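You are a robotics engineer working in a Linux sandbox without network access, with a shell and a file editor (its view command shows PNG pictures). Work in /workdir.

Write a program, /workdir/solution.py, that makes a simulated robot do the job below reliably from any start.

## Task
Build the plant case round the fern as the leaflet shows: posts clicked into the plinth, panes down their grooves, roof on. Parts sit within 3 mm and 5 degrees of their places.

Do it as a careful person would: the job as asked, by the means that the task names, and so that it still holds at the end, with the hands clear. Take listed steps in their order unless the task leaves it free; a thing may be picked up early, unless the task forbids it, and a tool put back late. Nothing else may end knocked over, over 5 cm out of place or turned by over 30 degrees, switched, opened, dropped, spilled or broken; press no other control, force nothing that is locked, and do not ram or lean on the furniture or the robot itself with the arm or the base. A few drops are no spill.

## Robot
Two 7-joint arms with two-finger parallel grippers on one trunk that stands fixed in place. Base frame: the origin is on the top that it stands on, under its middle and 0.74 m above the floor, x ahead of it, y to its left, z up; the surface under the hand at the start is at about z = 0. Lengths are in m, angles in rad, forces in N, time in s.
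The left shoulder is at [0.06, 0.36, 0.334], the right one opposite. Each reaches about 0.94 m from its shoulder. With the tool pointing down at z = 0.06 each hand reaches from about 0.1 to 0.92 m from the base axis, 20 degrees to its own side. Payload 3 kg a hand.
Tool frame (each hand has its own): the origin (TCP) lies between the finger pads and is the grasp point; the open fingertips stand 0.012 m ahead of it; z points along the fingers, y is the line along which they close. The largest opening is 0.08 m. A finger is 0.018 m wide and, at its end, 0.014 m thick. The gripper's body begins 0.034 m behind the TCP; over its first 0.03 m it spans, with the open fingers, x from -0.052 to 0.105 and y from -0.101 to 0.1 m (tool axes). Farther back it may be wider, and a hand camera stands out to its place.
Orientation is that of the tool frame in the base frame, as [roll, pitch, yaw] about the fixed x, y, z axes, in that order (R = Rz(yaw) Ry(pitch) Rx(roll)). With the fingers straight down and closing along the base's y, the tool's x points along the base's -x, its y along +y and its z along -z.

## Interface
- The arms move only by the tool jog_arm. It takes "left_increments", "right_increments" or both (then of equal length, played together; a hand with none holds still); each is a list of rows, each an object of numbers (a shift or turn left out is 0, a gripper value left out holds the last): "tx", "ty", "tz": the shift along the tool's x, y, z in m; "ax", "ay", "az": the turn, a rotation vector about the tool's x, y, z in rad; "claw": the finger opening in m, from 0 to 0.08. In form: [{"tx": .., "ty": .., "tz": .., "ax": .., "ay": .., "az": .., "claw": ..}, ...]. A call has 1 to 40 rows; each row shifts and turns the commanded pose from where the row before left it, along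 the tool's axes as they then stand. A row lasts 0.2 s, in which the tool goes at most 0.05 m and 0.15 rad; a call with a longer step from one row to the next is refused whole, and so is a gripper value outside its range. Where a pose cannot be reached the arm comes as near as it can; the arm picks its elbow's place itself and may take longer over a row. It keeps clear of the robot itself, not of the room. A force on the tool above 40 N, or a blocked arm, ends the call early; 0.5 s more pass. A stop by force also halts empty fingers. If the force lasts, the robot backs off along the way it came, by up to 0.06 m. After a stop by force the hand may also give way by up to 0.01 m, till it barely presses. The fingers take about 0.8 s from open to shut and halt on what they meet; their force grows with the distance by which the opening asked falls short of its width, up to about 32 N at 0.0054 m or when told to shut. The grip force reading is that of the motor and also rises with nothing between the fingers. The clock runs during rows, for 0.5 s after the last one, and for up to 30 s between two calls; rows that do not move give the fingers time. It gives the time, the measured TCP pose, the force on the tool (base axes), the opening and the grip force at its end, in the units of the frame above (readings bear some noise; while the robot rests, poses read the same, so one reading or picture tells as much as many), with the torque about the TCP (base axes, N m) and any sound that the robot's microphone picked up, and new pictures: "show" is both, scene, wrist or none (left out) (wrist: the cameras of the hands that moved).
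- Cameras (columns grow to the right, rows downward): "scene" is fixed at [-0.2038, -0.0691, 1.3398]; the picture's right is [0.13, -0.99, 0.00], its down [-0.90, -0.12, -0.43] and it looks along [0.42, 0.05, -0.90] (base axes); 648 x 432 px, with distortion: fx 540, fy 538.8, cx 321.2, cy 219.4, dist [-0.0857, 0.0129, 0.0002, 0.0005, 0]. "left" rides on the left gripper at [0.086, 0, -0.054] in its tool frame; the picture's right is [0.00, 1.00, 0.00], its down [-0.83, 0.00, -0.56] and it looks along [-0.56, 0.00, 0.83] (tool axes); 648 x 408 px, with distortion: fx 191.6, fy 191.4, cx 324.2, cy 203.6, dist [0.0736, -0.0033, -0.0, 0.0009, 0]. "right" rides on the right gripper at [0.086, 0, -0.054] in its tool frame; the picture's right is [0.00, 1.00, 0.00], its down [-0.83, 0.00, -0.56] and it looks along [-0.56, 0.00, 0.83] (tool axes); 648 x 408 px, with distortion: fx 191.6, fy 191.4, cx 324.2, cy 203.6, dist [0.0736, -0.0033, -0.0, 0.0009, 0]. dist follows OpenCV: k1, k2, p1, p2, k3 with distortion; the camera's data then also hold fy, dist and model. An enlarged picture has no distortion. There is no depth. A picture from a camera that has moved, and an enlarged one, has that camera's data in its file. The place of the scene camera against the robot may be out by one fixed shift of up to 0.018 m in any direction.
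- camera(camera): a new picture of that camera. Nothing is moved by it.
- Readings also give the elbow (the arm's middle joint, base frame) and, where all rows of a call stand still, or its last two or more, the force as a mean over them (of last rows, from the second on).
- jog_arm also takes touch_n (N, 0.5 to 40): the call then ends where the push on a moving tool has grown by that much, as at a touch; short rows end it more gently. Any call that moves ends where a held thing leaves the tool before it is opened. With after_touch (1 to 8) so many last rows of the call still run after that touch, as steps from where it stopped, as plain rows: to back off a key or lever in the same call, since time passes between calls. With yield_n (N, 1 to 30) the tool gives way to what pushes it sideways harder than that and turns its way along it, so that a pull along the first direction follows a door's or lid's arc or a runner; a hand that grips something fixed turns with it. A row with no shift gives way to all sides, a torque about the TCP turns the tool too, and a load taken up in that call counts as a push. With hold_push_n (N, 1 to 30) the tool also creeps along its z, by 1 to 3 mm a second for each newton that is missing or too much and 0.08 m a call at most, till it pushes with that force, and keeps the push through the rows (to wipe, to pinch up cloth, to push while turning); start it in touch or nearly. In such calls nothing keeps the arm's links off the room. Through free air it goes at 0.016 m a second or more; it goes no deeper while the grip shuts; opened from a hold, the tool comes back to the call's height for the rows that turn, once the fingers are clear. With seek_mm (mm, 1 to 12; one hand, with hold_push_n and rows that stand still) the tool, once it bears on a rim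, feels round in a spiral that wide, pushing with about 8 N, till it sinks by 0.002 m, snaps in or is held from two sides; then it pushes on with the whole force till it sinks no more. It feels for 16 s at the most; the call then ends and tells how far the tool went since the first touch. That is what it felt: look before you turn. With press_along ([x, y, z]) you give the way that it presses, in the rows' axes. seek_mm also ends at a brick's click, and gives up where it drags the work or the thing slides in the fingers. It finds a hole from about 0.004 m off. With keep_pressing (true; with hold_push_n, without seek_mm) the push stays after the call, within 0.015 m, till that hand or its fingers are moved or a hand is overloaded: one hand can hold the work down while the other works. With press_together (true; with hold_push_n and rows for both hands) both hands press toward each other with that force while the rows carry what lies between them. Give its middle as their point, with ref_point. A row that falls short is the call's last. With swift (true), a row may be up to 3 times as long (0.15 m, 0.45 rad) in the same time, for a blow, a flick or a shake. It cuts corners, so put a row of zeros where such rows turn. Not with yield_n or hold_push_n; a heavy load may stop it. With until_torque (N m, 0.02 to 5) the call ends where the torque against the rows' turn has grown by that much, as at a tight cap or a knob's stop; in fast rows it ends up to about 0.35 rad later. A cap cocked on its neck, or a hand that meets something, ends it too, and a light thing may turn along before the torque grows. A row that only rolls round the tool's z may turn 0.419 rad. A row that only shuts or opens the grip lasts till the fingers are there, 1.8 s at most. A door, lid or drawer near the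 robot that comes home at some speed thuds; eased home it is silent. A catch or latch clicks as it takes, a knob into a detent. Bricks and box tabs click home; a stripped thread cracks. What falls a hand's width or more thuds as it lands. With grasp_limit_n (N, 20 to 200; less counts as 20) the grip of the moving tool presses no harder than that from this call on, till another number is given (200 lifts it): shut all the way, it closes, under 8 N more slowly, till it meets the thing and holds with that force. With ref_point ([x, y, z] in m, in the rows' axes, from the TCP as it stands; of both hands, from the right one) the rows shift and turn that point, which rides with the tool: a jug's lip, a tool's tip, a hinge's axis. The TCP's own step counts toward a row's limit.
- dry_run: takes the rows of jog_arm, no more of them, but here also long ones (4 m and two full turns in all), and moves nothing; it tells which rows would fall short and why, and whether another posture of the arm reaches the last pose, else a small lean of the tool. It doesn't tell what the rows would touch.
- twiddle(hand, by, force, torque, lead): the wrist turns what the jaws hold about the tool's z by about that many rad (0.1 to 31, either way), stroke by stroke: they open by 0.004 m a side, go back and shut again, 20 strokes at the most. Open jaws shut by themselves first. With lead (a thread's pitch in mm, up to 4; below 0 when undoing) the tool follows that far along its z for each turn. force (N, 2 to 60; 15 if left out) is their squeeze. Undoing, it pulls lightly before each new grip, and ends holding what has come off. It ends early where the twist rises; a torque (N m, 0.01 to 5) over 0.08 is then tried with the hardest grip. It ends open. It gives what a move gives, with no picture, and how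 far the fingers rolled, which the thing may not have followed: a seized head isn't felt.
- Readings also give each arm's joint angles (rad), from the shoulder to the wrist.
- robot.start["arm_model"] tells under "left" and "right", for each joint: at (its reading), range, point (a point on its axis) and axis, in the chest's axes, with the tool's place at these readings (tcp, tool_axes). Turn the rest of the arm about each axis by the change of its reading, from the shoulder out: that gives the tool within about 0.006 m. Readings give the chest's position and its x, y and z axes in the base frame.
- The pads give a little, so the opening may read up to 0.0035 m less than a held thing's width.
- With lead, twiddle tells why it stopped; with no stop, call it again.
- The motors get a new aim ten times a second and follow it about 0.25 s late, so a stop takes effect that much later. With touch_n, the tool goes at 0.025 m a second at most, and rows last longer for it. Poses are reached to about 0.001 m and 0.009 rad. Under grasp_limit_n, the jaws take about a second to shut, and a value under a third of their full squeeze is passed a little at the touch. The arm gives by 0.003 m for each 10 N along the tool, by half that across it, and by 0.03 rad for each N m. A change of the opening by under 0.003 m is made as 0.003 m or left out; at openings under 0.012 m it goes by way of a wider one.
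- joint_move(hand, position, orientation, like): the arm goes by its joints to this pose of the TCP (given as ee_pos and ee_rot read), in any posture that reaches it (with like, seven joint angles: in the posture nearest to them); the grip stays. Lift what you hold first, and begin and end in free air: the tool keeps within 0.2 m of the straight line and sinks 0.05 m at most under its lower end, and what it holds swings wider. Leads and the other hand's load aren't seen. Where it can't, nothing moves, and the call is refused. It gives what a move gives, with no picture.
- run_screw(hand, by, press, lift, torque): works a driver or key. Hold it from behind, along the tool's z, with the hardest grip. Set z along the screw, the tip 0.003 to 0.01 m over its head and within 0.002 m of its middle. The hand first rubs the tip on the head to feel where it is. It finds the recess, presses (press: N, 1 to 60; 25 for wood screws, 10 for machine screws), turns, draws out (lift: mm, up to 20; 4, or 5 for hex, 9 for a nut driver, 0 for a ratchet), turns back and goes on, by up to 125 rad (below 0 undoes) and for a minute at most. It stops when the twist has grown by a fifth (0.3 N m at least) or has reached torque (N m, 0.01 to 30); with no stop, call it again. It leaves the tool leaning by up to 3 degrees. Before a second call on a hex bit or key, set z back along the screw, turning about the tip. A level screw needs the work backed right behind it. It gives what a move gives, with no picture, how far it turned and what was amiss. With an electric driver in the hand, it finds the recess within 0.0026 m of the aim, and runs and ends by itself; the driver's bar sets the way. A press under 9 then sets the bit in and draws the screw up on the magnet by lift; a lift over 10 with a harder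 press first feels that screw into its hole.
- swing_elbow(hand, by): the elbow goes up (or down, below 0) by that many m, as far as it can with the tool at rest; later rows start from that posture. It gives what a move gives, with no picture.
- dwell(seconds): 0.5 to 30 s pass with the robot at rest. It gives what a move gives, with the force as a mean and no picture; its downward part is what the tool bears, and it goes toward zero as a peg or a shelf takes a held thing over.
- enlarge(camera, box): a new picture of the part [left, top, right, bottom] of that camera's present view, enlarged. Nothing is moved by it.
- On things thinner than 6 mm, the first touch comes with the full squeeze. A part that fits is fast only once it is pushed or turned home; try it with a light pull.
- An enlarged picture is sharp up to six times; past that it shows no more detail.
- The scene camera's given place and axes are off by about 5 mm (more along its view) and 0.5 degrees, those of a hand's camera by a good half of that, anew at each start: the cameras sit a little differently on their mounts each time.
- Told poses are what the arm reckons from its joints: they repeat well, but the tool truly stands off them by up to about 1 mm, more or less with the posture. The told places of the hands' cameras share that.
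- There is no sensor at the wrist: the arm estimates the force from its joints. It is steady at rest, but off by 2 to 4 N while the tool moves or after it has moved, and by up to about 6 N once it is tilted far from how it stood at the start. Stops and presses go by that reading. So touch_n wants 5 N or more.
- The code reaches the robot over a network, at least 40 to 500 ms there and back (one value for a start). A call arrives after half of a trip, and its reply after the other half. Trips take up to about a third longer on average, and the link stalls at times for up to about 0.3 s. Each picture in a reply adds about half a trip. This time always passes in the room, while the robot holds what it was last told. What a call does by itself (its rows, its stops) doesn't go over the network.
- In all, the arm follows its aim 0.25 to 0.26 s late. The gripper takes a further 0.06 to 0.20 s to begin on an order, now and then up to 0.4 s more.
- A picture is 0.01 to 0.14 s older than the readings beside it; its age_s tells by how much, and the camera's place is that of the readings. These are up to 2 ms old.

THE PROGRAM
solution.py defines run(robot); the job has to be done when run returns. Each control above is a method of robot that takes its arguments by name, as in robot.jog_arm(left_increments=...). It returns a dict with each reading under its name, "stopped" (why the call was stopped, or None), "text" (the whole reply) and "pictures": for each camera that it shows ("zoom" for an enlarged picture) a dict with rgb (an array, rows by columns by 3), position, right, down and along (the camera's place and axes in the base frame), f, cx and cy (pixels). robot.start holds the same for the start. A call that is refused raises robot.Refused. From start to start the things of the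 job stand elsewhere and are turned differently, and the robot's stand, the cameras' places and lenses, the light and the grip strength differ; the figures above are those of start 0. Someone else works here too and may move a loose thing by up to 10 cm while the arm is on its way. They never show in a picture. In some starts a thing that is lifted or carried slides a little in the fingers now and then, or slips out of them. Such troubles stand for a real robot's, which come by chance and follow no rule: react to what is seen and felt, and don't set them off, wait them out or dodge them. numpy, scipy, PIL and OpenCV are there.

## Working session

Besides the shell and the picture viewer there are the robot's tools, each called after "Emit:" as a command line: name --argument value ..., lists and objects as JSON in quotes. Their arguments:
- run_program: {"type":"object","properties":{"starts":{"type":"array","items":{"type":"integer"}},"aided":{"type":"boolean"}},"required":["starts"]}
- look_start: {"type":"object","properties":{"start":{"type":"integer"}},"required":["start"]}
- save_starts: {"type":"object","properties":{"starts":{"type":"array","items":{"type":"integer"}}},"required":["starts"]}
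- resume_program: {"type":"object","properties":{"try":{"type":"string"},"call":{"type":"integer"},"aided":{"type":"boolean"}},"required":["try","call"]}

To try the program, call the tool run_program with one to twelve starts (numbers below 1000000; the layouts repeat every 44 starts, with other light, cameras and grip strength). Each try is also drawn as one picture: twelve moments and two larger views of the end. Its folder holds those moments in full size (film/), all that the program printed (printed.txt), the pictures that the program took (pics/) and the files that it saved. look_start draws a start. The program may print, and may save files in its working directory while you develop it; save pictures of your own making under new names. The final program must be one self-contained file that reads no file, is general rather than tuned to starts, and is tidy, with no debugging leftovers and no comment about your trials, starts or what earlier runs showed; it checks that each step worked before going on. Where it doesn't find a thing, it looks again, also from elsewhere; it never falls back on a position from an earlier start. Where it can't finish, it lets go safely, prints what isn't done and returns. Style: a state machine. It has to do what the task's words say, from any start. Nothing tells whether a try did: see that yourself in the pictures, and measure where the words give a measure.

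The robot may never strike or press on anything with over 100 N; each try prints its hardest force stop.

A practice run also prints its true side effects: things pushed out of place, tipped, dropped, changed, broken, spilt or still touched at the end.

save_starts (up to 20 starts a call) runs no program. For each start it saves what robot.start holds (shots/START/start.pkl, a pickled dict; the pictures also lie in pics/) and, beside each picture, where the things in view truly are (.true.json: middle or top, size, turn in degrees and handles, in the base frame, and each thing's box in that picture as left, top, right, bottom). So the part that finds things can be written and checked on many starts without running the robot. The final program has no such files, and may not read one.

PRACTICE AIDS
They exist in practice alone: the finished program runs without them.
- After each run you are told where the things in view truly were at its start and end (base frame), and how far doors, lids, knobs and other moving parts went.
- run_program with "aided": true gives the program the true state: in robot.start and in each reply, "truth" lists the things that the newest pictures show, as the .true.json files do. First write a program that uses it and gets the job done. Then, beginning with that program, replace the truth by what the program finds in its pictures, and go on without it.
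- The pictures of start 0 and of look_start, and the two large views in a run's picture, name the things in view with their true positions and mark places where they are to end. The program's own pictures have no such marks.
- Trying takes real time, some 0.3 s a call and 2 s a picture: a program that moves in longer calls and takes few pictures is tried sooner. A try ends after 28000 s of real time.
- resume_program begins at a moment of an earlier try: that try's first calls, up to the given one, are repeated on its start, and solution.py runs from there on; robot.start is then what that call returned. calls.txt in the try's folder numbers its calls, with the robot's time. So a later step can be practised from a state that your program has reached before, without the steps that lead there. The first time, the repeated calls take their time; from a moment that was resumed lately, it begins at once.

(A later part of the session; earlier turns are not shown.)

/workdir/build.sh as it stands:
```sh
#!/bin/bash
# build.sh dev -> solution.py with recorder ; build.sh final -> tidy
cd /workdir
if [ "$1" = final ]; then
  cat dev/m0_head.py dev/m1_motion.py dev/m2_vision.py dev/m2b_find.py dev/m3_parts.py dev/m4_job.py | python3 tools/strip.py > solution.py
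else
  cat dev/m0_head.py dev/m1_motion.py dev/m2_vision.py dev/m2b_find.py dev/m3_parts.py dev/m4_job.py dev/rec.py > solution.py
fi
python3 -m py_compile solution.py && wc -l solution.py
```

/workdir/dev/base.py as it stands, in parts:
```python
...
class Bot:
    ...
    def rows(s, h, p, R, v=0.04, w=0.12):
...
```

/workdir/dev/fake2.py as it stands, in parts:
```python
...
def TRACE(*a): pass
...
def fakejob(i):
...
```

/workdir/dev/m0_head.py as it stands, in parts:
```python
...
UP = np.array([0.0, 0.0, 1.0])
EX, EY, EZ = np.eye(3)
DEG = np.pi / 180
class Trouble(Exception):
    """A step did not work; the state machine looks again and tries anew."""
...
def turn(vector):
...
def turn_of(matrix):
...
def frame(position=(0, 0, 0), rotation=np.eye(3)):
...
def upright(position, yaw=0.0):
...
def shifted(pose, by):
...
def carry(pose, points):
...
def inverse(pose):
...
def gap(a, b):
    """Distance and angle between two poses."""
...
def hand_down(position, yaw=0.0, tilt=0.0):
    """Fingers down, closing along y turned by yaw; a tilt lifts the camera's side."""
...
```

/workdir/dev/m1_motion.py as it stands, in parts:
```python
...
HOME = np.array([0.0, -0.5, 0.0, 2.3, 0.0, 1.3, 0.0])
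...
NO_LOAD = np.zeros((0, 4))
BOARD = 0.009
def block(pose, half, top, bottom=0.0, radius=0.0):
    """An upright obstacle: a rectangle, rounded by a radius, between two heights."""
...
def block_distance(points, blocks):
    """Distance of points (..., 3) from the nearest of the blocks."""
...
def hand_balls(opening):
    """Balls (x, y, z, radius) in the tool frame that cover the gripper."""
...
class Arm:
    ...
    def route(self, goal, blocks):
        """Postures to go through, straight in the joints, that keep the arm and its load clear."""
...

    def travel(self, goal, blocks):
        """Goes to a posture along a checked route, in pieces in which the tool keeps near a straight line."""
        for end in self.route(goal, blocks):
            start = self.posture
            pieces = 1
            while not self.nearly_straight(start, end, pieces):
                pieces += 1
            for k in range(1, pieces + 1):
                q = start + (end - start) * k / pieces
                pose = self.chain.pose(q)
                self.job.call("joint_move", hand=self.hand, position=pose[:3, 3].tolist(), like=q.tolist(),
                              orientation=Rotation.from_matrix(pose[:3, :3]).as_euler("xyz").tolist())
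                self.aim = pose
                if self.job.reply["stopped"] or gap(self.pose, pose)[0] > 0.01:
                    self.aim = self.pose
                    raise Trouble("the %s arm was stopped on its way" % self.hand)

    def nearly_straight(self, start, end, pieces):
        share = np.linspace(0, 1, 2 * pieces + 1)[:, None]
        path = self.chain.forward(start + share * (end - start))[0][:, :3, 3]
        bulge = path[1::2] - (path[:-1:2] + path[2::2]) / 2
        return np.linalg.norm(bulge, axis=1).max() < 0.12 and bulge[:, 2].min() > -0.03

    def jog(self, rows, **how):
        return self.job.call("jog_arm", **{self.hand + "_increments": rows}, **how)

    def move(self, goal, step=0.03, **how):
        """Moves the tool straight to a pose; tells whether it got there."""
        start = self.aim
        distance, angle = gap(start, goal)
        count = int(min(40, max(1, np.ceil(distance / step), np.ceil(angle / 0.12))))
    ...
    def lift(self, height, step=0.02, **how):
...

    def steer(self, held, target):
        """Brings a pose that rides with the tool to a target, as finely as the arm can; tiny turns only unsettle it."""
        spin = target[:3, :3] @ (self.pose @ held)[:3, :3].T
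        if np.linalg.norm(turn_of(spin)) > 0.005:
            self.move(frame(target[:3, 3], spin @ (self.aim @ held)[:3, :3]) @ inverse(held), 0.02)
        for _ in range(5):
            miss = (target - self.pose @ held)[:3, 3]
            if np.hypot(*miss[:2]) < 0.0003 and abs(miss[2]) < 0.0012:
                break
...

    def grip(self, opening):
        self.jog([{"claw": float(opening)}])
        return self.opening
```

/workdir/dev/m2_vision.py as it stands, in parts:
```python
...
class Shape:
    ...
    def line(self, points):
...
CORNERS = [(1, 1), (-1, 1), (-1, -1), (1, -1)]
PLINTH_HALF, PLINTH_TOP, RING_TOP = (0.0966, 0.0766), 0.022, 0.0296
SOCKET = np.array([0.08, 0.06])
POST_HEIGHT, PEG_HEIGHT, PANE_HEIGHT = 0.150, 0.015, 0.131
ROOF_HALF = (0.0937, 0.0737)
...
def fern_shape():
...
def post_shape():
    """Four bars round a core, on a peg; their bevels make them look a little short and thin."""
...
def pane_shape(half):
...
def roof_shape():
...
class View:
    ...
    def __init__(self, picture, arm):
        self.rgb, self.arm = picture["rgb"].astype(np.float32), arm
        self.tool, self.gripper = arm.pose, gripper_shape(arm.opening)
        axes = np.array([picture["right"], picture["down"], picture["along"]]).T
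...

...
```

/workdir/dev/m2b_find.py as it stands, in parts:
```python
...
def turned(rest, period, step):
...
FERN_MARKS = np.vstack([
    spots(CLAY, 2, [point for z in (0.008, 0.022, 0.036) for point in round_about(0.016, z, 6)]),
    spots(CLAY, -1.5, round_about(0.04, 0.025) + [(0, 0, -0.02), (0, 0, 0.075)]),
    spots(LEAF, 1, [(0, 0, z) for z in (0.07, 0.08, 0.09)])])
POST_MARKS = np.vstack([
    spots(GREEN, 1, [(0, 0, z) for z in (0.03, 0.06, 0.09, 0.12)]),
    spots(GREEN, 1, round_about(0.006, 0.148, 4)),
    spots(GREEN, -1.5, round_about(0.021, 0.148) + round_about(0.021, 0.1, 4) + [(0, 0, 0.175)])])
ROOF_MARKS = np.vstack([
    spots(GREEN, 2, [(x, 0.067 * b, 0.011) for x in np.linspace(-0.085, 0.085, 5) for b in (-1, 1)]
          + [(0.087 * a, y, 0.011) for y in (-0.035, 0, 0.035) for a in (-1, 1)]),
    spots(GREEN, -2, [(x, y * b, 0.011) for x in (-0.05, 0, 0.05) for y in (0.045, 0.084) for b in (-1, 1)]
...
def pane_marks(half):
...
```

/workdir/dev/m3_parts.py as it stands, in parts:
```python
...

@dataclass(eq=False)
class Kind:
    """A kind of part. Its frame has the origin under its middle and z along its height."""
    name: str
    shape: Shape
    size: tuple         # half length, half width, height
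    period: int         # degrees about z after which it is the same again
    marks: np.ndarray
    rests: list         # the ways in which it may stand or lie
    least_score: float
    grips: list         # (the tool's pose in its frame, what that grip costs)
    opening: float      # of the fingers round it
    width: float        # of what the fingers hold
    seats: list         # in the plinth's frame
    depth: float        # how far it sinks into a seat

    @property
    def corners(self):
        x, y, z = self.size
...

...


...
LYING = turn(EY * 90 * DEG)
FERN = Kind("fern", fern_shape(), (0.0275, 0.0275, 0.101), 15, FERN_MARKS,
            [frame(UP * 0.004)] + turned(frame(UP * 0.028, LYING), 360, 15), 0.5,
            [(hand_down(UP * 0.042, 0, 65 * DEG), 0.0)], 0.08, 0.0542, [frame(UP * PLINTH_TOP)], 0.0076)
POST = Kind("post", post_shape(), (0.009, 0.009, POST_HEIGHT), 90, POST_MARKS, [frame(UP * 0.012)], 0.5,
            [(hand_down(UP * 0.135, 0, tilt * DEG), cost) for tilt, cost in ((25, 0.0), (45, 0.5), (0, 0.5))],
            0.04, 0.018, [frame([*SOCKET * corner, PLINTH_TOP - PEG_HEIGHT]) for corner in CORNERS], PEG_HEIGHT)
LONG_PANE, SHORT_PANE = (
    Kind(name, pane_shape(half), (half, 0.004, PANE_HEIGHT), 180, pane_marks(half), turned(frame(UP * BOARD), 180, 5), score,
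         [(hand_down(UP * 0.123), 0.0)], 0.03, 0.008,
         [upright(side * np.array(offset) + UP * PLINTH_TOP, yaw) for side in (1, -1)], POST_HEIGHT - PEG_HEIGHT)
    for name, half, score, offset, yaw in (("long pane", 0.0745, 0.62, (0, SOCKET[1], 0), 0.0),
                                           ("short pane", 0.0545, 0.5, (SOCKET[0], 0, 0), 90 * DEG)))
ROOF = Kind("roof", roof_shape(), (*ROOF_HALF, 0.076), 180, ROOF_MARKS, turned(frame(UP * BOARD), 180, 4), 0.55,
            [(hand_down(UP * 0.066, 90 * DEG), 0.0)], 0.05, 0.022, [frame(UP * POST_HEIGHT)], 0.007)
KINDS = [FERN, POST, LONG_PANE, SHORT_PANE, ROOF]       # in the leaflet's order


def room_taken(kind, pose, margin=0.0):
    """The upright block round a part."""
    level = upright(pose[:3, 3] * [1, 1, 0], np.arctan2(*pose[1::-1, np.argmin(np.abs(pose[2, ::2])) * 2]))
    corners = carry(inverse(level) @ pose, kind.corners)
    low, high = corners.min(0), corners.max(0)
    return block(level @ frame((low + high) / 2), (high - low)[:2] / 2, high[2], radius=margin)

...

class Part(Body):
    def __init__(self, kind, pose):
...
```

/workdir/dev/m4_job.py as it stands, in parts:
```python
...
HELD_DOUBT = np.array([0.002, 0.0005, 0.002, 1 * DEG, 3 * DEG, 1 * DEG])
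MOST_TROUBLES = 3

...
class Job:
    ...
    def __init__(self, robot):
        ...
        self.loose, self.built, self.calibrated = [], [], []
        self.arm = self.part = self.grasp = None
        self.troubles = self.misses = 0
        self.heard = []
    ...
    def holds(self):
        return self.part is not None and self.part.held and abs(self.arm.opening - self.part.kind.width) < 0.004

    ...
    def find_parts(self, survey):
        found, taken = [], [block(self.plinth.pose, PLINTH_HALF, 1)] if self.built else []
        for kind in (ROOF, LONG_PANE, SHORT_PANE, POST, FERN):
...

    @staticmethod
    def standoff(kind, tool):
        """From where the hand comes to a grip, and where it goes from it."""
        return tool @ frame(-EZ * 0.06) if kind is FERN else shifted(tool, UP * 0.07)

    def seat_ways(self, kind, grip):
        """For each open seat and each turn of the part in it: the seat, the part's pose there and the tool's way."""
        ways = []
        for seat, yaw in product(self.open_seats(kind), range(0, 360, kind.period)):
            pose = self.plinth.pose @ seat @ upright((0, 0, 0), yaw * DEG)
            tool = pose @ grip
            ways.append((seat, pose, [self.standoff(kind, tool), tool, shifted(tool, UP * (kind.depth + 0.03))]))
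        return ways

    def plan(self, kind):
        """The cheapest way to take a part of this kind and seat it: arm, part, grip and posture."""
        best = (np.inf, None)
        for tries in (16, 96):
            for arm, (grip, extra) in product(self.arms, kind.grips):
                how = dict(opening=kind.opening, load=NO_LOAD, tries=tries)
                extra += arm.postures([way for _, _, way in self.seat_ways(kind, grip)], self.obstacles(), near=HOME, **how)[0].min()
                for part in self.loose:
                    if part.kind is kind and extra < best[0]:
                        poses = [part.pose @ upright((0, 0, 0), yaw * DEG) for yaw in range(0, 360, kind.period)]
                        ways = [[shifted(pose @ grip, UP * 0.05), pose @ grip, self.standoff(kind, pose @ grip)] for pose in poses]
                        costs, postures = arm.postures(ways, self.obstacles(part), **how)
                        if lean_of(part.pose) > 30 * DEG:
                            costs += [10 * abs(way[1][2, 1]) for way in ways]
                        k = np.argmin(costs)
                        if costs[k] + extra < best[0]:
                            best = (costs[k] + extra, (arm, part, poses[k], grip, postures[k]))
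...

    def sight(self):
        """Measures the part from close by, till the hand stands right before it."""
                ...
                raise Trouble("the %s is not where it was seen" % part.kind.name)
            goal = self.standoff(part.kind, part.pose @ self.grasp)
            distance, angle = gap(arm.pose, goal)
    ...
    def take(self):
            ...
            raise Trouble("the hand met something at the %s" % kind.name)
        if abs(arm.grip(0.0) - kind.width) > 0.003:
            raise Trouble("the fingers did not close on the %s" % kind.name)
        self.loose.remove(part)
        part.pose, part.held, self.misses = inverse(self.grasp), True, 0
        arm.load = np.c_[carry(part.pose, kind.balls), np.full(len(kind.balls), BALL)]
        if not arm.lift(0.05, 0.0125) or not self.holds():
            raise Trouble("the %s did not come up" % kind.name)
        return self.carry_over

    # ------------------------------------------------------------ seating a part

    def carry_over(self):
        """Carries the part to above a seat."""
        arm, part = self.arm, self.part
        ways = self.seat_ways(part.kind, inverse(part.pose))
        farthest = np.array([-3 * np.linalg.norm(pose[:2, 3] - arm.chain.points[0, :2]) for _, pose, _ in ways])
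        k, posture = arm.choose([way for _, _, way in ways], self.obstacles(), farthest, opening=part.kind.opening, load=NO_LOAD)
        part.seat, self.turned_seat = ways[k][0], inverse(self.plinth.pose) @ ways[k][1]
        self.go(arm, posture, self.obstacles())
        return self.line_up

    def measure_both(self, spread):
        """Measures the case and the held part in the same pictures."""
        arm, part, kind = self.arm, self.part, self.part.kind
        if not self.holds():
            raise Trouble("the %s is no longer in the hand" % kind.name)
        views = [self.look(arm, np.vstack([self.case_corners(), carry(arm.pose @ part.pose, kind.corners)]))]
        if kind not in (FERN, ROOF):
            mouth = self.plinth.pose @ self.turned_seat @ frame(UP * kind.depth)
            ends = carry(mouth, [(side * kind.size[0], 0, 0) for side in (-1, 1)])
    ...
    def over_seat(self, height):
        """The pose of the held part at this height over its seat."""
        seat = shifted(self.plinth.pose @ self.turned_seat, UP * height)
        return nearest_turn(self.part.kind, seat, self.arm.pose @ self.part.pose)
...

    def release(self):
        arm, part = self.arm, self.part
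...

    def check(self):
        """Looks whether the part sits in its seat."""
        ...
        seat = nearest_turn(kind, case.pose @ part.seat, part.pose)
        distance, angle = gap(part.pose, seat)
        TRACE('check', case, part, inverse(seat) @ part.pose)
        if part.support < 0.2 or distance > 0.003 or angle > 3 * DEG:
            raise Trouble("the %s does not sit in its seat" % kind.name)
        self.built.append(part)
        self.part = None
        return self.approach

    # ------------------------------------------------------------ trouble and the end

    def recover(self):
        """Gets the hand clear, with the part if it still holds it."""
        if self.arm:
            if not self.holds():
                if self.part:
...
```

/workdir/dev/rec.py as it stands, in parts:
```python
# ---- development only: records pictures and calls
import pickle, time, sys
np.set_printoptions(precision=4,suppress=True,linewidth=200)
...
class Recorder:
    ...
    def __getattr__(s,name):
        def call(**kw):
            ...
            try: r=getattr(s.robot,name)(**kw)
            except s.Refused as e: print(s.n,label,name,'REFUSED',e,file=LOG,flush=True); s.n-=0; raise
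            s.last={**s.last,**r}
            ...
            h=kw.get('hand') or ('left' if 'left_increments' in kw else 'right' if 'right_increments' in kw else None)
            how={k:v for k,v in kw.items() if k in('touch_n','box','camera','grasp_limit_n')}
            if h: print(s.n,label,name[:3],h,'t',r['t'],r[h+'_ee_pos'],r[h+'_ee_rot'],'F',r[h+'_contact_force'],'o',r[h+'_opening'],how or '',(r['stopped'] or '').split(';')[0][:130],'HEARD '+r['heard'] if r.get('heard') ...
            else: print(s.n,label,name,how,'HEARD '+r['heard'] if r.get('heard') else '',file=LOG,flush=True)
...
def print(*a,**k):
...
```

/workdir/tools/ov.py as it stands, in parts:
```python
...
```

View /workdir/view/m1.png

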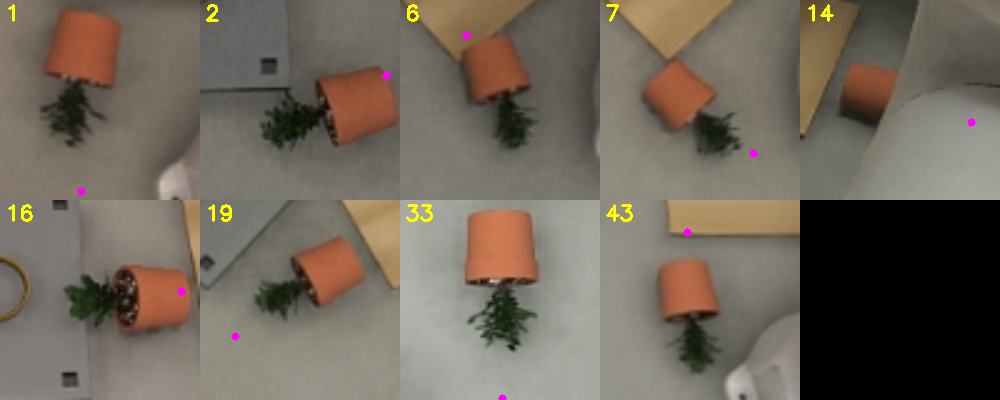

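```bash
cd /workdir && tools/lg.py 016_start37 67 80 -a | grep -v "truth\|#" | cut -c1-150; tools/lg.py 016_start37 113 122 -a | grep -v "truth\|#" | cut -c1-150; tools/lg.py 016_start0 75 150 | grep -v "truth slate" | cut -c1-200
```

```text
67 carry_over joi left t 111.3 [0.4877, -0.0252, 0.1862] [-3.138, -0.436, -2.938] F [-2.4, -0.5, 2.2] o 0.018 
68 line_up enlarge {'camera': 'left', 'box': [156, 51, 595, 327]} 
69 line_up enlarge {'camera': 'left', 'box': [271, 170, 379, 238]} 
70 line_up jog left t 113.2 [0.4852, -0.0245, 0.1649] [-3.138, -0.422, -2.929] F [-0.5, -0.9, 3.0] o 0.018 
71 line_up jog left t 114.0 [0.4851, -0.0245, 0.1646] [-3.138, -0.422, -2.929] F [-0.4, -0.8, 3.0] o 0.018 
72 line_up jog left t 114.8 [0.4852, -0.0245, 0.1647] [-3.138, -0.422, -2.929] F [-0.3, -0.9, 3.1] o 0.018 
73 line_up jog left t 115.5 [0.4848, -0.0235, 0.1644] [-3.138, -0.422, -2.929] F [0.2, -1.4, 3.1] o 0.018 
74 line_up jog left t 116.3 [0.4847, -0.0246, 0.164] [-3.138, -0.422, -2.93] F [0.0, -1.1, 3.0] o 0.018 
75 line_up jog left t 117.1 [0.4845, -0.0238, 0.1651] [-3.138, -0.422, -2.929] F [-0.4, -1.7, 2.2] o 0.018 
76 line_up enlarge {'camera': 'left', 'box': [154, 38, 612, 327]} 
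77 line_up enlarge {'camera': 'left', 'box': [270, 173, 378, 241]} 
78 line_up jog left t 118.7 [0.4852, -0.0256, 0.1659] [3.135, -0.42, -2.925] F [-1.0, -0.1, 2.7] o 0.018 
79 line_up jog left t 119.7 [0.4849, -0.0257, 0.1645] [3.135, -0.422, -2.925] F [-1.1, -0.9, 2.9] o 0.018 
80 lower jog left t 121.9 [0.485, -0.0254, 0.1414] [3.135, -0.422, -2.925] F [-1.4, 0.7, 3.3] o 0.018 {'touch_n': 6} stopped in row 7 (left hand): tou
113 line_up enlarge {'camera': 'right', 'box': [275, 172, 383, 240]} 
114 line_up jog right t 172.5 [0.4635, 0.0932, 0.1648] [3.14, -0.419, 0.206] F [-3.0, -0.7, -0.8] o 0.018 
115 line_up enlarge {'camera': 'right', 'box': [252, 192, 507, 353]} 
116 line_up enlarge {'camera': 'right', 'box': [276, 175, 384, 243]} 
117 line_up jog right t 174.1 [0.4634, 0.0933, 0.1648] [3.14, -0.419, 0.207] F [-2.9, -0.7, -0.7] o 0.018 
118 line_up jog right t 174.9 [0.4634, 0.0943, 0.1655] [3.14, -0.419, 0.207] F [-2.7, -1.1, -1.3] o 0.018 
119 line_up jog right t 175.6 [0.4634, 0.0942, 0.1655] [3.14, -0.419, 0.207] F [-2.8, -1.1, -1.2] o 0.018 
120 line_up jog right t 176.4 [0.4637, 0.093, 0.1654] [3.14, -0.419, 0.206] F [-2.0, -1.1, -1.8] o 0.018 
121 line_up jog right t 177.2 [0.4632, 0.0943, 0.1652] [3.14, -0.419, 0.207] F [-1.6, -0.1, -2.2] o 0.018 
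122 lower jog right t 178.8 [0.4641, 0.0944, 0.1536] [3.14, -0.419, 0.207] F [-2.7, 0.4, -1.8] o 0.018 {'touch_n': 6} stopped in row 5 (right hand): t
75 # plan post left 0.7969 
80 # sight <post [235.1 140.4 10.4] rot [0.12 0.24 -92.9] sup 0.66/0> 
80 truth corner post [0.235, 0.14, 0.087] yaw -93.0 tilt 0 mine-true [-0. 0.1 -1.6] yaw -92.9 tilt 0.3 
82 # sight <post [234.8 140.3 9.4] rot [0.05 0.43 -93.18] sup 0.61/0> 
82 truth corner post [0.235, 0.14, 0.087] yaw -93.0 tilt 0 mine-true [-0.3 -0.3 -2.6] yaw -93.2 tilt 0.4 
90 # both <case [353.3 -63.4 0.4] rot [0.12 -0.25 81.5] sup 0.62/39> <post held [-57.5 0.3 122.7] rot [-179.85 24.35 -179.99] sup 0.55/42> 
90 truth corner post [0.402, -0.153, 0.13] yaw -9.0 tilt 0 mine-true [1.9 0.3 -3.3] yaw -8.4 tilt 0.7 
93 # both <case [353.7 -63.4 0.6] rot [0.09 -0.23 81.52] sup 0.59/35> <post held [-58.7 0.6 123.3] rot [-179.77 24.1 179.99] sup 0.56/41> 
93 truth corner post [0.4, -0.152, 0.106] yaw -9.0 tilt 1 mine-true [2.5 0.3 -4.2] yaw -8.6 tilt 0.6 
97 # lowered -0.0030 
98 click jog left t 171.3 [0.4014, -0.1526, 0.1396] [-3.14, -0.423, 2.99] F [1.3, -1.2, 1.0] o 0.0181 {'touch_n': 18} stopped in row 6 (left hand): touch HEARD snap 
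102 # check <case [353.2 -63.3 0.2] rot [0.14 -0.25 81.38] sup 0.62/33> <post [403.2 -152. 2.7] rot [0.23 -0.09 -8.72] sup 0.59/57> [2.7 -0.2 -4.] rot [-0.03 -0.23 -0.1] 
102 truth corner post [0.401, -0.153, 0.082] yaw -9.0 tilt 0 mine-true [2. 0.8 -4.3] yaw -8.7 tilt 0.2 
102!! check: the post does not sit in its seat 
118 # plan post right 1.2316 
122 # sight <post [240.4 208.9 9.3] rot [0.11 0.2 -93.07] sup 0.56/0> 
122 truth corner post [0.239, 0.21, 0.087] yaw -93.0 tilt 0 mine-true [1.2 -1.4 -2.7] yaw -93.1 tilt 0.2 
130 # both <case [354.6 -64.8 0.2] rot [0.19 -0.28 81.47] sup 0.46/41> <post held [-56.7 -0.7 124.5] rot [179.86 24.33 179.91] sup 0.54/54> 
130 truth corner post [0.426, 0.006, 0.13] yaw 172.0 tilt 0 mine-true [-0.8 0.3 -3.8] yaw 171.8 tilt 0.6 
138 # both <case [354.4 -64.6 0.1] rot [0.22 -0.42 81.63] sup 0.40/42> <post held [-57.5 -0.5 125.1] rot [179.98 24.24 179.91] sup 0.51/53> 
138 truth corner post [0.426, 0.005, 0.106] yaw 171.0 tilt 1 mine-true [-0.9 0.1 -4.1] yaw 171.2 tilt 0.4 
145 lower jog right t 243.8 [0.4259, 0.0044, 0.1414] [-3.133, -0.424, -0.15] F [0.0, -0.2, 1.8] o 0.0181 {'touch_n': 6} stopped in row 7 (right hand): touch 
145 # lowered -0.0037 
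146 click jog right t 245.7 [0.4249, 0.0052, 0.1402] [-3.14, -0.424, -0.148] F [-3.6, -1.0, -0.8] o 0.0181 {'touch_n': 18} stopped in row 6 (right hand): touch HEARD snap 
150 # check <case [354.7 -64.7 0.1] rot [0.2 -0.34 81.37] sup 0.43/56> <post [423.1 5.6 3.5] rot [0.04 -0.84 171.62] sup 0.61/66> [2.9 0.2 -3.8] rot [0.38 -0.64 0.25] 
150 truth corner post [0.426, 0.006, 0.082] yaw 171.0 tilt 0 mine-true [-1.8 -0.5 -3.5] yaw 171.6 tilt 0.8 
150!! check: the post does not sit in its seat 
150!! not done: post, post, post, post, long pane, long pane, short pane, short pane, roof 
150!! t 248.9 calls 150 cpu 34 
```

```bash
cd /workdir && python3 - <<'EOF'
def sub(p,a,b,new):
    s=open(p).read(); i=s.index(a); j=s.index(b,i) if b else len(s); open(p,'w').write(s[:i]+new+s[j:])
def rep(p,a,b):
    s=open(p).read(); assert a in s,a; open(p,'w').write(s.replace(a,b))
M='dev/m1_motion.py'; J='dev/m4_job.py'; P='dev/m3_parts.py'
sub(M,"    def steer(","    def grip(",'''    def steer(self, held, target):
        """Brings a pose that rides with the tool to a target. The joints stick, so tiny turns are left out."""
        spin = target[:3, :3] @ (self.pose @ held)[:3, :3].T
        if np.linalg.norm(turn_of(spin)) > 0.007:
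            self.move(frame(target[:3, 3], spin @ (self.aim @ held)[:3, :3]) @ inverse(held), 0.02)
        self.move(frame(target[:3, 3] - self.pose[:3, :3] @ held[:3, 3], self.aim[:3, :3]), 0.02)

''')
sub(M,"    def travel(","    def nearly_straight",'''    def travel(self, goal, blocks):
        """Goes to a posture along a checked route, in pieces in which the tool keeps near a straight line."""
        for end in self.route(goal, blocks):
            start = self.posture
            pieces = 1
            while not self.nearly_straight(start, end, pieces):
                pieces += 1
            for k in range(1, pieces + 1):
                self.swing(start + (end - start) * k / pieces)

    def swing(self, q):
        """One joint move. A refused one is made in halves, and a short one in rows."""
        pose = self.chain.pose(q)
        try:
            stopped = self.job.call("joint_move", hand=self.hand, position=pose[:3, 3].tolist(), like=q.tolist(),
                                    orientation=Rotation.from_matrix(pose[:3, :3]).as_euler("xyz").tolist())["stopped"]
            self.aim = pose
        except self.job.robot.Refused:
            if np.abs(q - self.posture).max() < 0.35:
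                stopped = not self.move(pose)
            else:
                self.swing((self.posture + q) / 2)
                if np.abs(q - self.posture).max() < 0.9 * np.abs(q - start).max():
                    return self.swing(q)
                stopped = True
        if stopped or gap(self.pose, pose)[0] > 0.01:
            self.aim = self.pose
            raise Trouble("the %s arm was stopped on its way" % self.hand)

''')
rep(M,"        pose = self.chain.pose(q)\n        try:","        start, pose = self.posture, self.chain.pose(q)\n        try:")
rep(M,"""            if np.abs(q - self.posture).max() < 0.35:""","""            if np.abs(q - start).max() < 0.35:""")
rep(M,"self.swing((self.posture + q) / 2)","self.swing((start + q) / 2)")

rep(P,"""    depth: float        # how far it sinks into a seat
""","""    depth: float        # how far it sinks into a seat
    spare_grips: list = ()      # grips with which it can only be laid aside
    asides: list = ()           # where it is then laid, in the plinth's frame
""")
rep(P,"""            [(hand_down(UP * 0.042, 0, 65 * DEG), 0.0)], 0.08, 0.0542, [frame(UP * PLINTH_TOP)], 0.0076)
""","""            [(hand_down(UP * 0.042, 0, tilt * DEG), cost) for tilt, cost in ((65, 0.0), (61, 1.5))],
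            0.074, 0.0542, [frame(UP * PLINTH_TOP)], 0.0076,
            [(hand_down(UP * 0.042, 0, tilt * DEG) @ upright((0, 0, 0), roll), 0.0) for tilt in (90, 110, 128) for roll in (0, np.pi)],
            [upright((0.062 * a, -0.048 * b, PLINTH_TOP + 0.0275), b * 90 * DEG) @ frame(rotation=LYING) for a, b in CORNERS])
""")
rep(P,'''class Part(Body):''','''def standoff(kind, tool):
    """From where the hand comes to a grip, and where it goes from it."""
    return tool @ frame(-EZ * 0.06) if kind is FERN else shifted(tool, UP * 0.07)


@dataclass
class Way:
    """How the hand gets to a part at a pose, and away with it; or back the other way."""
    cost: float
    index: int = 0              # which of the poses it serves
    pose: np.ndarray = None     # of the part, turned as the grip needs it
    posture: np.ndarray = None  # where the way begins


def best_way(arm, kind, grip, poses, blocks, placing, extra=None, **how):
    """The cheapest way for an arm to take a part from one of the poses, or to put it there."""
    options = [(k, pose @ upright((0, 0, 0), yaw * DEG)) for k, pose in enumerate(poses) for yaw in range(0, 360, kind.period)]
    options = [(k, pose) for k, pose in options if (pose @ grip)[2, 2] < 0.1 and abs((pose @ grip)[2, 1]) < 0.55]
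    if not options:
        return Way(np.inf)
    rise = UP * (kind.depth + 0.03 if placing else 0.05)
    ways = [[shifted(pose @ grip, rise), pose @ grip, standoff(kind, pose @ grip)] for _, pose in options]
    costs, postures = arm.postures([way[::-1] for way in ways] if placing else ways, blocks, kind.opening, NO_LOAD, **how)
    costs += [10 * abs(way[1][2, 1]) + (extra[k] if extra else 0) for way, (k, _) in zip(ways, options)]
    best = np.argmin(costs)
    return Way(costs[best], *options[best], postures[best])


class Part(Body):''')

sub(J,"    @staticmethod\n    def standoff","    def sight(",'''    def plan(self, kind, parts, grips, targets):
        """The cheapest arm, part, grip and way with which one of the parts gets to one of the targets on the plinth."""
        targets = [self.plinth.pose @ target for target in targets]
        for tries in (16, 64):
            least, best = np.inf, None
            for arm, (grip, cost) in product(self.arms, grips):
                cost += best_way(arm, kind, grip, targets, self.obstacles(parts[0]), True, near=HOME, tries=tries).cost
                for part in parts:
                    if cost < least:
                        way = best_way(arm, kind, grip, [part.pose], self.obstacles(part), False, tries=tries)
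                        if cost + way.cost < least:
                            least, best = cost + way.cost, (arm, part, grip, way)
            if best:
                TRACE('plan', kind.name, best[0].hand, least, best[2])
                return best
        return None

    def approach(self):
        """Brings the hand up to the next part; one that is astray on the plinth comes first."""
        kind = next((kind for kind in KINDS if self.open_seats(kind)), None)
        if kind is None:
            return self.finish
        parts = [part for part in self.loose if part.kind is kind]
        parts = [part for part in parts if gap(part.pose, self.plinth.pose)[0] < 0.125] or parts
        if not parts:
            raise Trouble("no %s is to be seen" % kind.name)
        plan = self.plan(kind, parts, kind.grips, self.open_seats(kind))
        self.seating = plan is not None
        plan = plan or self.plan(kind, parts, kind.spare_grips, kind.asides)
        if plan is None:
            raise Trouble("no arm can take the %s" % kind.name)
        self.arm, self.part, self.grasp, way = plan
        self.part.pose = way.pose
        self.go(self.arm, way.posture, self.obstacles())
        self.arm.grip(kind.opening)
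        return self.sight

''')
rep(J,"self.standoff(","standoff(")
rep(J,"""            raise Trouble("the %s did not come up" % kind.name)
        return self.carry_over
""","""            raise Trouble("the %s did not come up" % kind.name)
        return self.carry_over

    def lay_aside(self):
        \"\"\"Lays the part on the plinth in such a way that it can be taken anew with a better grip.\"\"\"
        arm, part, kind = self.arm, self.part, self.part.kind
        poses = [self.plinth.pose @ aside for aside in kind.asides]
        retake = [min(best_way(other, kind, kind.grips[0][0], [pose], self.obstacles(), False, near=HOME).cost
                      for other in self.arms) for pose in poses]
        way = best_way(arm, kind, inverse(part.pose), poses, self.obstacles(), True, retake, tries=48)
        if np.isinf(way.cost):
            raise Trouble("there is no place to lay the %s aside" % kind.name)
        self.go(arm, way.posture, self.obstacles())
        arm.lift(-kind.depth - 0.03 - 0.012, 0.004, touch_n=5)
        self.let_go()
        self.loose.append(part)
        return self.approach
""")
sub(J,"    def carry_over(","    def measure_both",'''    def carry_over(self):
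        """Carries the part to above a seat; the far seats come first."""
        if not self.seating:
            return self.lay_aside
        arm, part, seats = self.arm, self.part, self.open_seats(self.part.kind)
        poses = [self.plinth.pose @ seat for seat in seats]
        nearness = [-3 * np.linalg.norm(pose[:2, 3] - arm.chain.points[0, :2]) for pose in poses]
        way = best_way(arm, part.kind, inverse(part.pose), poses, self.obstacles(), True, nearness, tries=48)
        if np.isinf(way.cost):
            raise Trouble("the %s cannot be brought to a seat" % part.kind.name)
        part.seat = seats[way.index]
        self.go(arm, way.posture, self.obstacles())
        return self.line_up

''')
rep(J,"mouth = self.plinth.pose @ self.turned_seat @ frame(UP * kind.depth)","mouth = self.over_seat(kind.depth)")
rep(J,"shifted(self.plinth.pose @ self.turned_seat, UP * height)","shifted(self.plinth.pose @ self.part.seat, UP * height)")
rep(J,"self.arm = self.part = self.grasp = None","self.arm = self.part = self.grasp = None\n        self.seating = True")
sub(J,"    def release(","    def check(",'''    def let_go(self):
        arm, part = self.arm, self.part
        part.pose, part.held, arm.load = arm.pose @ part.pose, False, NO_LOAD
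        arm.grip(part.kind.opening)
        arm.move(standoff(part.kind, arm.aim), 0.02)

    def release(self):
        self.let_go()
        return self.check

''')
sub(J,"        distance, angle = gap(part.pose, seat)\n","    # ------------------------------------------------------------ trouble",'''        distance, angle = gap(part.pose, seat)
        TRACE('check', case, part, inverse(seat) @ part.pose)
        self.part = None
        if part.support < 0.2:
            raise Trouble("the %s is not to be seen in its seat" % kind.name)
        if kind is POST or (distance < 0.003 and angle < 3 * DEG):
            self.built.append(part)
        else:
            print("the %s does not sit well and is taken again" % kind.name)
            self.troubles += 1
            self.loose.append(part)
        return self.approach

''')
rep(J,"found, taken = [], [block(self.plinth.pose, PLINTH_HALF, 1)] if self.built else []","found, taken = [], [room_taken(part.kind, self.plinth.pose @ part.seat, 0.012) for part in self.built]")
R='dev/rec.py'
rep(R,"'REFUSED',e,file=LOG,flush=True); s.n-=0; raise","'REFUSED',e,{k:np.round(v,2) for k,v in kw.items() if k in('position','like')},'from',np.round(s.last[kw['hand']+'_joint angles'],2) if 'hand' in kw else '',file=LOG,flush=True); s.n-=1; raise")
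rep(R,"            if h: print(s.n,label,name[:3],h,","""            if h:
                A=[a for a in s.job.arms if a.hand==h][0]; E=(np.array(r[h+'_ee_pos'])-(kw['position'] if 'position' in kw else A.aim[:3,3]))*1000
                how['e']=' '.join('%.1f'%e for e in E)
            if h: print(s.n,label,name[:3],h,""")
rep(R,"import pickle, time, sys","import pickle, time, sys, warnings; warnings.simplefilter('ignore')")
rep(J,"MOST_TROUBLES = 3","MOST_TROUBLES = 4")
EOF
./build.sh dev; cat > /tmp/t.py <<'EOF'
exec(open('/workdir/dev/fake2.py').read())
out=[]
for i in range(44):
    j=fakejob(i); F=[p for p in j.loose if p.kind is FERN]
    if not F: continue
    if i in (2,6,16,43): F[0].pose=F[0].pose@frame(EZ*.101,turn(EX*np.pi)) if i!=16 else upright([.29,-.155,.037],92*DEG)@frame(rotation=turn(EY*73*DEG))@frame(-EZ*.0505)
    t=time.time(); r=j.plan(FERN,F,FERN.grips,FERN.seats); s='%d:'%i
    if not r: r=j.plan(FERN,F,FERN.spare_grips,FERN.asides); s+='aside-'
    out.append(s+(r[0].hand[0]+'%.0f'%r[3].cost if r else 'NONE')+'(%.0fs)'%(time.time()-t))
print(' '.join(out))
EOF
python3 /tmp/t.py
```

```text
1466 solution.py
0:l2(2s) 1:aside-l2(11s) 2:l3(2s) 3:r1(2s) 4:r2(1s) 6:aside-l2(7s) 7:aside-l2(8s) 8:r2(2s) 9:r1(1s) 10:r1(2s) 11:r1(2s) 13:r1(1s) 14:aside-l2(9s) 15:r1(1s) 16:l1(1s) 17:r1(2s) 18:r2(2s) 19:l2(1s) 21:l2(1s) 22:r2(1s) 23:l2(2s) 24:r2(1s) 25:r2(2s) 27:r2(2s) 29:l3(1s) 31:r1(1s) 32:r2(2s) 33:aside-r2(9s) 35:l2(2s) 36:r1(2s) 37:r1(1s) 38:r3(2s) 39:r2(1s) 41:aside-NONE(19s) 42:r2(2s) 43:aside-l2(9s)
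```

```bash
cd /workdir && cat > /tmp/t.py <<'EOF'
exec(open('/workdir/dev/fake2.py').read())
j=fakejob(41); f=[p for p in j.loose if p.kind is FERN][0]; print(f.pose[:3,3],[p.pose[:2,3] for p in j.loose if 'pane' in p.kind.name],j.plinth.pose[:2,3])
for tilt,back in ((61,0),(65,0),(72,0),(56,.008)):
  out=[]
  for az in range(0,360,15):
    T=hand_down(f.pose[:3,3]+UP*.042,az*DEG,tilt*DEG)@frame(-EZ*back); B=hand_balls(.074); c=1
    for U in (T,standoff(FERN,T)):
        at=carry(U,B[:,:3]); c=min(c,(block_distance(at,j.obstacles(f)+[a.chain.column for a in j.arms])-B[:,3]).min())
    if c>0: out.append('%d:%.0fmm %s'%(az,c*1000,[a.postures([[shifted(T,UP*.05),T,standoff(FERN,T)]],j.obstacles(f),.074,tries=200)[0][0].round(1).item() for a in j.arms]))
  print(tilt,out)
EOF
python3 /tmp/t.py
```

```text
[ 0.224 -0.339  0.009] [array([ 0.488, -0.375]), array([ 0.433, -0.375]), array([ 0.323, -0.375]), array([ 0.378, -0.375])] [ 0.383 -0.048]
61 []
65 []
72 ['90:1mm [inf, inf]']
56 ['90:0mm [inf, inf]']
```

```bash
cd /workdir && cat > tools/ed.py <<'EOF'
def sub(p,a,b,new):
    s=open(p).read(); i=s.index(a); j=s.index(b,i) if b else len(s); open(p,'w').write(s[:i]+new+s[j:])
def rep(p,a,b):
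    s=open(p).read(); assert a in s,a; open(p,'w').write(s.replace(a,b))
H='/workdir/dev/m0_head.py'; M='/workdir/dev/m1_motion.py'; V='/workdir/dev/m2_vision.py'; F='/workdir/dev/m2b_find.py'; J='/workdir/dev/m4_job.py'; P='/workdir/dev/m3_parts.py'; R='/workdir/dev/rec.py'
EOF
python3 - <<'EOF'
exec(open('/workdir/tools/ed.py').read())
rep(P,'''@dataclass(eq=False)
class Kind:''','''@dataclass(eq=False)
class Grip:
    pose: np.ndarray    # of the tool, in the part's frame
    width: float        # of what the fingers hold
    cost: float = 0.0
    squeeze: float = 200


@dataclass(eq=False)
class Kind:''')
rep(P,"""    grips: list         # (the tool's pose in its frame, what that grip costs)
    opening: float      # of the fingers round it
    width: float        # of what the fingers hold
""","""    grips: list
    opening: float      # of the fingers round it
""")
sub(P,"FERN = Kind(","KINDS = ",'''FERN = Kind(
    "fern", fern_shape(), (0.0275, 0.0275, 0.101), 15, FERN_MARKS,
    rests=[frame(UP * 0.004)] + turned(frame(UP * 0.028, LYING), 360, 15), least_score=0.5,
    grips=[Grip(hand_down(UP * 0.042, 0, 65 * DEG), 0.0542), Grip(hand_down(UP * 0.042, 0, 61 * DEG), 0.0542, 1.5),
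           Grip(hand_down(UP * 0.076), 0.049, 12, squeeze=20)],       # from above, and gently, only where the pot is hemmed in
    opening=0.074, seats=[frame(UP * PLINTH_TOP)], depth=0.0076,
    spare_grips=[Grip(hand_down(UP * 0.042, 0, tilt * DEG) @ upright((0, 0, 0), roll), 0.0542)
                 for tilt in (90, 110, 128) for roll in (0, np.pi)],
    asides=[upright((0.062 * a, -0.048 * b, PLINTH_TOP + 0.0275), b * 90 * DEG) @ frame(rotation=LYING) for a, b in CORNERS])
POST = Kind(
    "post", post_shape(), (0.009, 0.009, POST_HEIGHT), 90, POST_MARKS, rests=[frame(UP * 0.012)], least_score=0.5,
    grips=[Grip(hand_down(UP * 0.135, 0, tilt * DEG), 0.018, cost) for tilt, cost in ((25, 0.0), (45, 0.5), (0, 0.5))],
    opening=0.04, seats=[frame([*SOCKET * corner, PLINTH_TOP - PEG_HEIGHT]) for corner in CORNERS], depth=PEG_HEIGHT)
LONG_PANE, SHORT_PANE = (Kind(
    name, pane_shape(half), (half, 0.004, PANE_HEIGHT), 180, pane_marks(half),
    rests=turned(frame(UP * BOARD), 180, 5), least_score=score, grips=[Grip(hand_down(UP * 0.123), 0.008)], opening=0.03,
    seats=[upright((side * x, side * y, PLINTH_TOP), yaw) for side in (1, -1)], depth=POST_HEIGHT - PEG_HEIGHT)
    for name, half, score, x, y, yaw in (("long pane", 0.0745, 0.62, 0, SOCKET[1], 0), ("short pane", 0.0545, 0.5, SOCKET[0], 0, 90 * DEG)))
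ROOF = Kind(
    "roof", roof_shape(), (*ROOF_HALF, 0.076), 180, ROOF_MARKS, rests=turned(frame(UP * BOARD), 180, 4), least_score=0.55,
    grips=[Grip(hand_down(UP * 0.066, 90 * DEG), 0.022)],       # the camera then sees past its long side
    opening=0.05, seats=[frame(UP * POST_HEIGHT)], depth=0.007)
''')
rep(J,"""            for arm, (grip, cost) in product(self.arms, grips):
                cost += best_way(arm, kind, grip, targets,""","""            for grip, arm in product(grips, self.arms):
                cost = grip.cost + best_way(arm, kind, grip.pose, targets,""")
rep(J,"best_way(arm, kind, grip, [part.pose]","best_way(arm, kind, grip.pose, [part.pose]")
rep(J,"kind.grips[0][0]","kind.grips[0].pose")
rep(J,"part.pose @ self.grasp","part.pose @ self.grip.pose")
rep(J,"inverse(self.grasp)","inverse(self.grip.pose)")
rep(J,"self.grasp","self.grip")
rep(J,"abs(arm.grip(0.0) - kind.width) > 0.003","abs(arm.grip(0.0, self.grip.squeeze) - self.grip.width) > 0.003")
rep(J,"self.part.kind.width","self.grip.width")
rep(J,"best[2])","best[2].pose)")
rep(M,'''    def grip(self, opening):
        self.jog([{"claw": float(opening)}])''','''    def grip(self, opening, squeeze=200):
        self.jog([{"claw": float(opening)}], grasp_limit_n=squeeze)''')
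rep(R,"'camera','grasp_limit_n')","'camera')")
EOF
./build.sh dev
```

```text
1478 solution.py
```

Emit:
run_program --starts '[37,1,41,16]' --aided true

```text
start 37: the program ran to its end; ended at 411 s after 340 calls; force stops 0; side effects: pc pane0 is still touched; picture: runs/017_start37/film.png
truly, at the start (base frame, m): slate plinth middle [0.397, 0.018, 0.015], turned 12.0 degrees; potted button fern middle [0.243, -0.222, 0.06], turned 120.0 degrees; long pane middle [0.489, -0.325, 0.075], turned -90.0 degrees; short pane middle [0.324, -0.325, 0.075], turned -90.0 degrees; short pane middle [0.379, -0.325, 0.075], turned -90.0 degrees; long pane middle [0.434, -0.325, 0.075], turned -90.0 degrees; hipped roof middle [0.452, 0.303, 0.047], turned 175.0 degrees; corner post middle [0.263, 0.402, 0.087], turned -91.0 degrees; corner post middle [0.262, 0.332, 0.087], turned -91.0 degrees; corner post middle [0.26, 0.262, 0.087], turned -91.0 degrees; corner post middle [0.259, 0.192, 0.087], turned -91.0 degrees; case leaflet middle [0.641, -0.006, 0.133], turned -90.0 degrees; potted snake plant middle [0.652, 0.535, 0.289], turned 90.0 degrees; right case parts board middle [0.37, -0.325, 0.019], turned -90.0 degrees; left case parts board middle [0.366, 0.295, 0.014], turned -91.0 degrees; yellow cloth middle [0.447, 0.598, 0.025], its own corners [[0.515, 0.663, 0.001], [0.461, 0.578, 0.001], [0.366, 0.466, 0.001], [0.409, 0.691, 0.004]], 25% lying open
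truly, at the end (base frame, m): slate plinth middle [0.392, 0.023, 0.015], turned 9.0 degrees; potted button fern middle [0.392, 0.023, 0.073], turned 130.0 degrees; long pane middle [0.375, 0.08, 0.233], turned -170.0 degrees; short pane middle [0.324, -0.325, 0.075], turned -90.0 degrees; short pane middle [0.379, -0.325, 0.075], turned -90.0 degrees; long pane middle [0.434, -0.325, 0.075], turned -90.0 degrees; hipped roof middle [0.452, 0.303, 0.047], turned 175.0 degrees; corner post middle [0.323, -0.048, 0.082], turned -81.0 degrees; corner post middle [0.304, 0.07, 0.082], turned -171.0 degrees; corner post middle [0.462, 0.095, 0.082], turned -171.0 degrees; corner post middle [0.481, -0.024, 0.082], turned 9.0 degrees; case leaflet middle [0.641, -0.006, 0.133], turned -90.0 degrees; left case parts board middle [0.366, 0.295, 0.014], turned -91.0 degrees
the long pane does not sit well and is taken again
lower: the long pane does not go in
lower: the long pane does not go in
lower: the long pane does not go in
not done: long pane, long pane, short pane, short pane, roof
t 411.4 calls 340 cpu 68

start 1: the program ran to its end; ended at 225 s after 107 calls; force stops 0; side effects: none; picture: runs/017_start1/film.png
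truly, at the start (base frame, m): slate plinth middle [0.385, -0.036, 0.015], turned 32.0 degrees; potted button fern middle [0.14, -0.202, 0.027], turned -103.0 degrees; long pane middle [0.489, -0.325, 0.075], turned -90.0 degrees; short pane middle [0.324, -0.325, 0.075], turned -90.0 degrees; short pane middle [0.379, -0.325, 0.075], turned -90.0 degrees; long pane middle [0.434, -0.325, 0.075], turned -90.0 degrees; hipped roof middle [0.407, 0.324, 0.047], turned -18.0 degrees; corner post middle [0.258, 0.394, 0.087], turned -95.0 degrees; corner post middle [0.252, 0.324, 0.087], turned -95.0 degrees; corner post middle [0.247, 0.254, 0.087], turned -95.0 degrees; corner post middle [0.241, 0.184, 0.087], turned -95.0 degrees; case leaflet middle [0.64, -0.02, 0.133], turned -90.0 degrees; right case parts board middle [0.37, -0.325, 0.019], turned -90.0 degrees; potted snake plant middle [0.652, 0.535, 0.289], turned 90.0 degrees; left case parts board middle [0.354, 0.281, 0.014], turned -95.0 degrees
truly, at the end (base frame, m): slate plinth middle [0.385, -0.036, 0.015], turned 32.0 degrees; potted button fern middle [0.14, -0.202, 0.027], turned -103.0 degrees; long pane middle [0.489, -0.325, 0.075], turned -90.0 degrees; short pane middle [0.324, -0.325, 0.075], turned -90.0 degrees; short pane middle [0.379, -0.325, 0.075], turned -90.0 degrees; long pane middle [0.434, -0.325, 0.075], turned -90.0 degrees; hipped roof middle [0.407, 0.324, 0.047], turned -18.0 degrees; corner post middle [0.258, 0.394, 0.087], turned -95.0 degrees; corner post middle [0.252, 0.324, 0.087], turned -95.0 degrees; corner post middle [0.247, 0.254, 0.087], turned -95.0 degrees; corner post middle [0.241, 0.184, 0.087], turned -95.0 degrees; right case parts board middle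 [0.37, -0.325, 0.019], turned -90.0 degrees
take: the hand met something at the fern
take: the hand met something at the fern
take: the hand met something at the fern
take: the hand met something at the fern
not done: fern, post, post, post, post, long pane, long pane, short pane, short pane, roof
t 225.0 calls 107 cpu 71

start 41: the program ran to its end; ended at 180 s after 121 calls; force stops 0; side effects: none; picture: runs/017_start41/film.png
truly, at the start (base frame, m): slate plinth middle [0.383, -0.048, 0.015], turned 163.0 degrees; potted button fern middle [0.224, -0.339, 0.06], turned 113.0 degrees; long pane middle [0.488, -0.375, 0.075], turned -90.0 degrees; short pane middle [0.323, -0.375, 0.075], turned -90.0 degrees; short pane middle [0.378, -0.375, 0.075], turned -90.0 degrees; long pane middle [0.433, -0.375, 0.075], turned -90.0 degrees; hipped roof middle [0.438, 0.291, 0.047], turned -75.0 degrees; corner post middle [0.254, 0.356, 0.087], turned -92.0 degrees; corner post middle [0.252, 0.286, 0.087], turned -92.0 degrees; corner post middle [0.249, 0.216, 0.087], turned -92.0 degrees; corner post middle [0.247, 0.146, 0.087], turned -92.0 degrees; case leaflet middle [0.64, -0.07, 0.133], turned -90.0 degrees; potted snake plant middle [0.653, 0.485, 0.289], turned 90.0 degrees; right case parts board middle [0.37, -0.375, 0.019], turned -90.0 degrees; left case parts board middle [0.355, 0.247, 0.014], turned -92.0 degrees
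truly, at the end (base frame, m): slate plinth middle [0.383, -0.048, 0.015], turned 163.0 degrees; potted button fern middle [0.224, -0.339, 0.06], turned 113.0 degrees; long pane middle [0.488, -0.375, 0.075], turned -90.0 degrees; short pane middle [0.323, -0.375, 0.075], turned -90.0 degrees; short pane middle [0.378, -0.375, 0.075], turned -90.0 degrees; long pane middle [0.433, -0.375, 0.075], turned -90.0 degrees; hipped roof middle [0.438, 0.291, 0.047], turned -75.0 degrees; corner post middle [0.254, 0.356, 0.087], turned -92.0 degrees; corner post middle [0.252, 0.286, 0.087], turned -92.0 degrees; corner post middle [0.249, 0.216, 0.087], turned -92.0 degrees; corner post middle [0.247, 0.146, 0.087], turned -92.0 degrees; right case parts board middle [0.37, -0.375, 0.019], turned -90.0 degrees
take: the hand met something at the fern
take: the hand met something at the fern
take: the hand met something at the fern
take: the hand met something at the fern
not done: fern, post, post, post, post, long pane, long pane, short pane, short pane, roof
t 180.4 calls 121 cpu 33

start 16: the program ran to its end; ended at 434 s after 337 calls; force stops 0; side effects: pc pane3 is still touched; picture: runs/017_start16/film.png
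truly, at the start (base frame, m): slate plinth middle [0.313, -0.048, 0.015], turned -4.0 degrees; potted button fern middle [0.29, -0.155, 0.037], turned 2.0 degrees; long pane middle [0.488, -0.375, 0.075], turned -90.0 degrees; short pane middle [0.323, -0.375, 0.075], turned -90.0 degrees; short pane middle [0.378, -0.375, 0.075], turned -90.0 degrees; long pane middle [0.433, -0.375, 0.075], turned -90.0 degrees; hipped roof middle [0.367, 0.233, 0.047], turned -178.0 degrees; corner post middle [0.237, 0.347, 0.087], turned -86.0 degrees; corner post middle [0.242, 0.277, 0.087], turned -86.0 degrees; corner post middle [0.247, 0.208, 0.087], turned -86.0 degrees; corner post middle [0.251, 0.138, 0.087], turned -86.0 degrees; potted snake plant middle [0.653, 0.485, 0.289], turned 90.0 degrees; case leaflet middle [0.64, -0.07, 0.133], turned -90.0 degrees; right case parts board middle [0.37, -0.375, 0.019], turned -90.0 degrees
truly, at the end (base frame, m): slate plinth middle [0.313, -0.049, 0.015], turned -4.0 degrees; potted button fern middle [0.313, -0.049, 0.073], turned 83.0 degrees; long pane middle [0.488, -0.375, 0.075], turned -90.0 degrees; short pane middle [0.323, -0.375, 0.075], turned -90.0 degrees; short pane middle [0.378, -0.375, 0.075], turned -90.0 degrees; long pane middle [0.32, 0.006, 0.239], turned -4.0 degrees; hipped roof middle [0.367, 0.233, 0.047], turned -178.0 degrees; corner post middle [0.229, -0.103, 0.082], turned -3.0 degrees; corner post middle [0.237, 0.017, 0.082], turned 176.0 degrees; corner post middle [0.397, 0.005, 0.082], turned -94.0 degrees; corner post middle [0.388, -0.114, 0.082], turned -4.0 degrees; left case parts board middle [0.349, 0.249, 0.014], turned -86.0 degrees; case leaflet middle [0.64, -0.07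, 0.133], turned -90.0 degrees
lower: the long pane does not go in
lower: the long pane does not go in
lower: the long pane does not go in
lower: the long pane does not go in
not done: long pane, long pane, short pane, short pane, roof
t 433.6 calls 337 cpu 73
```

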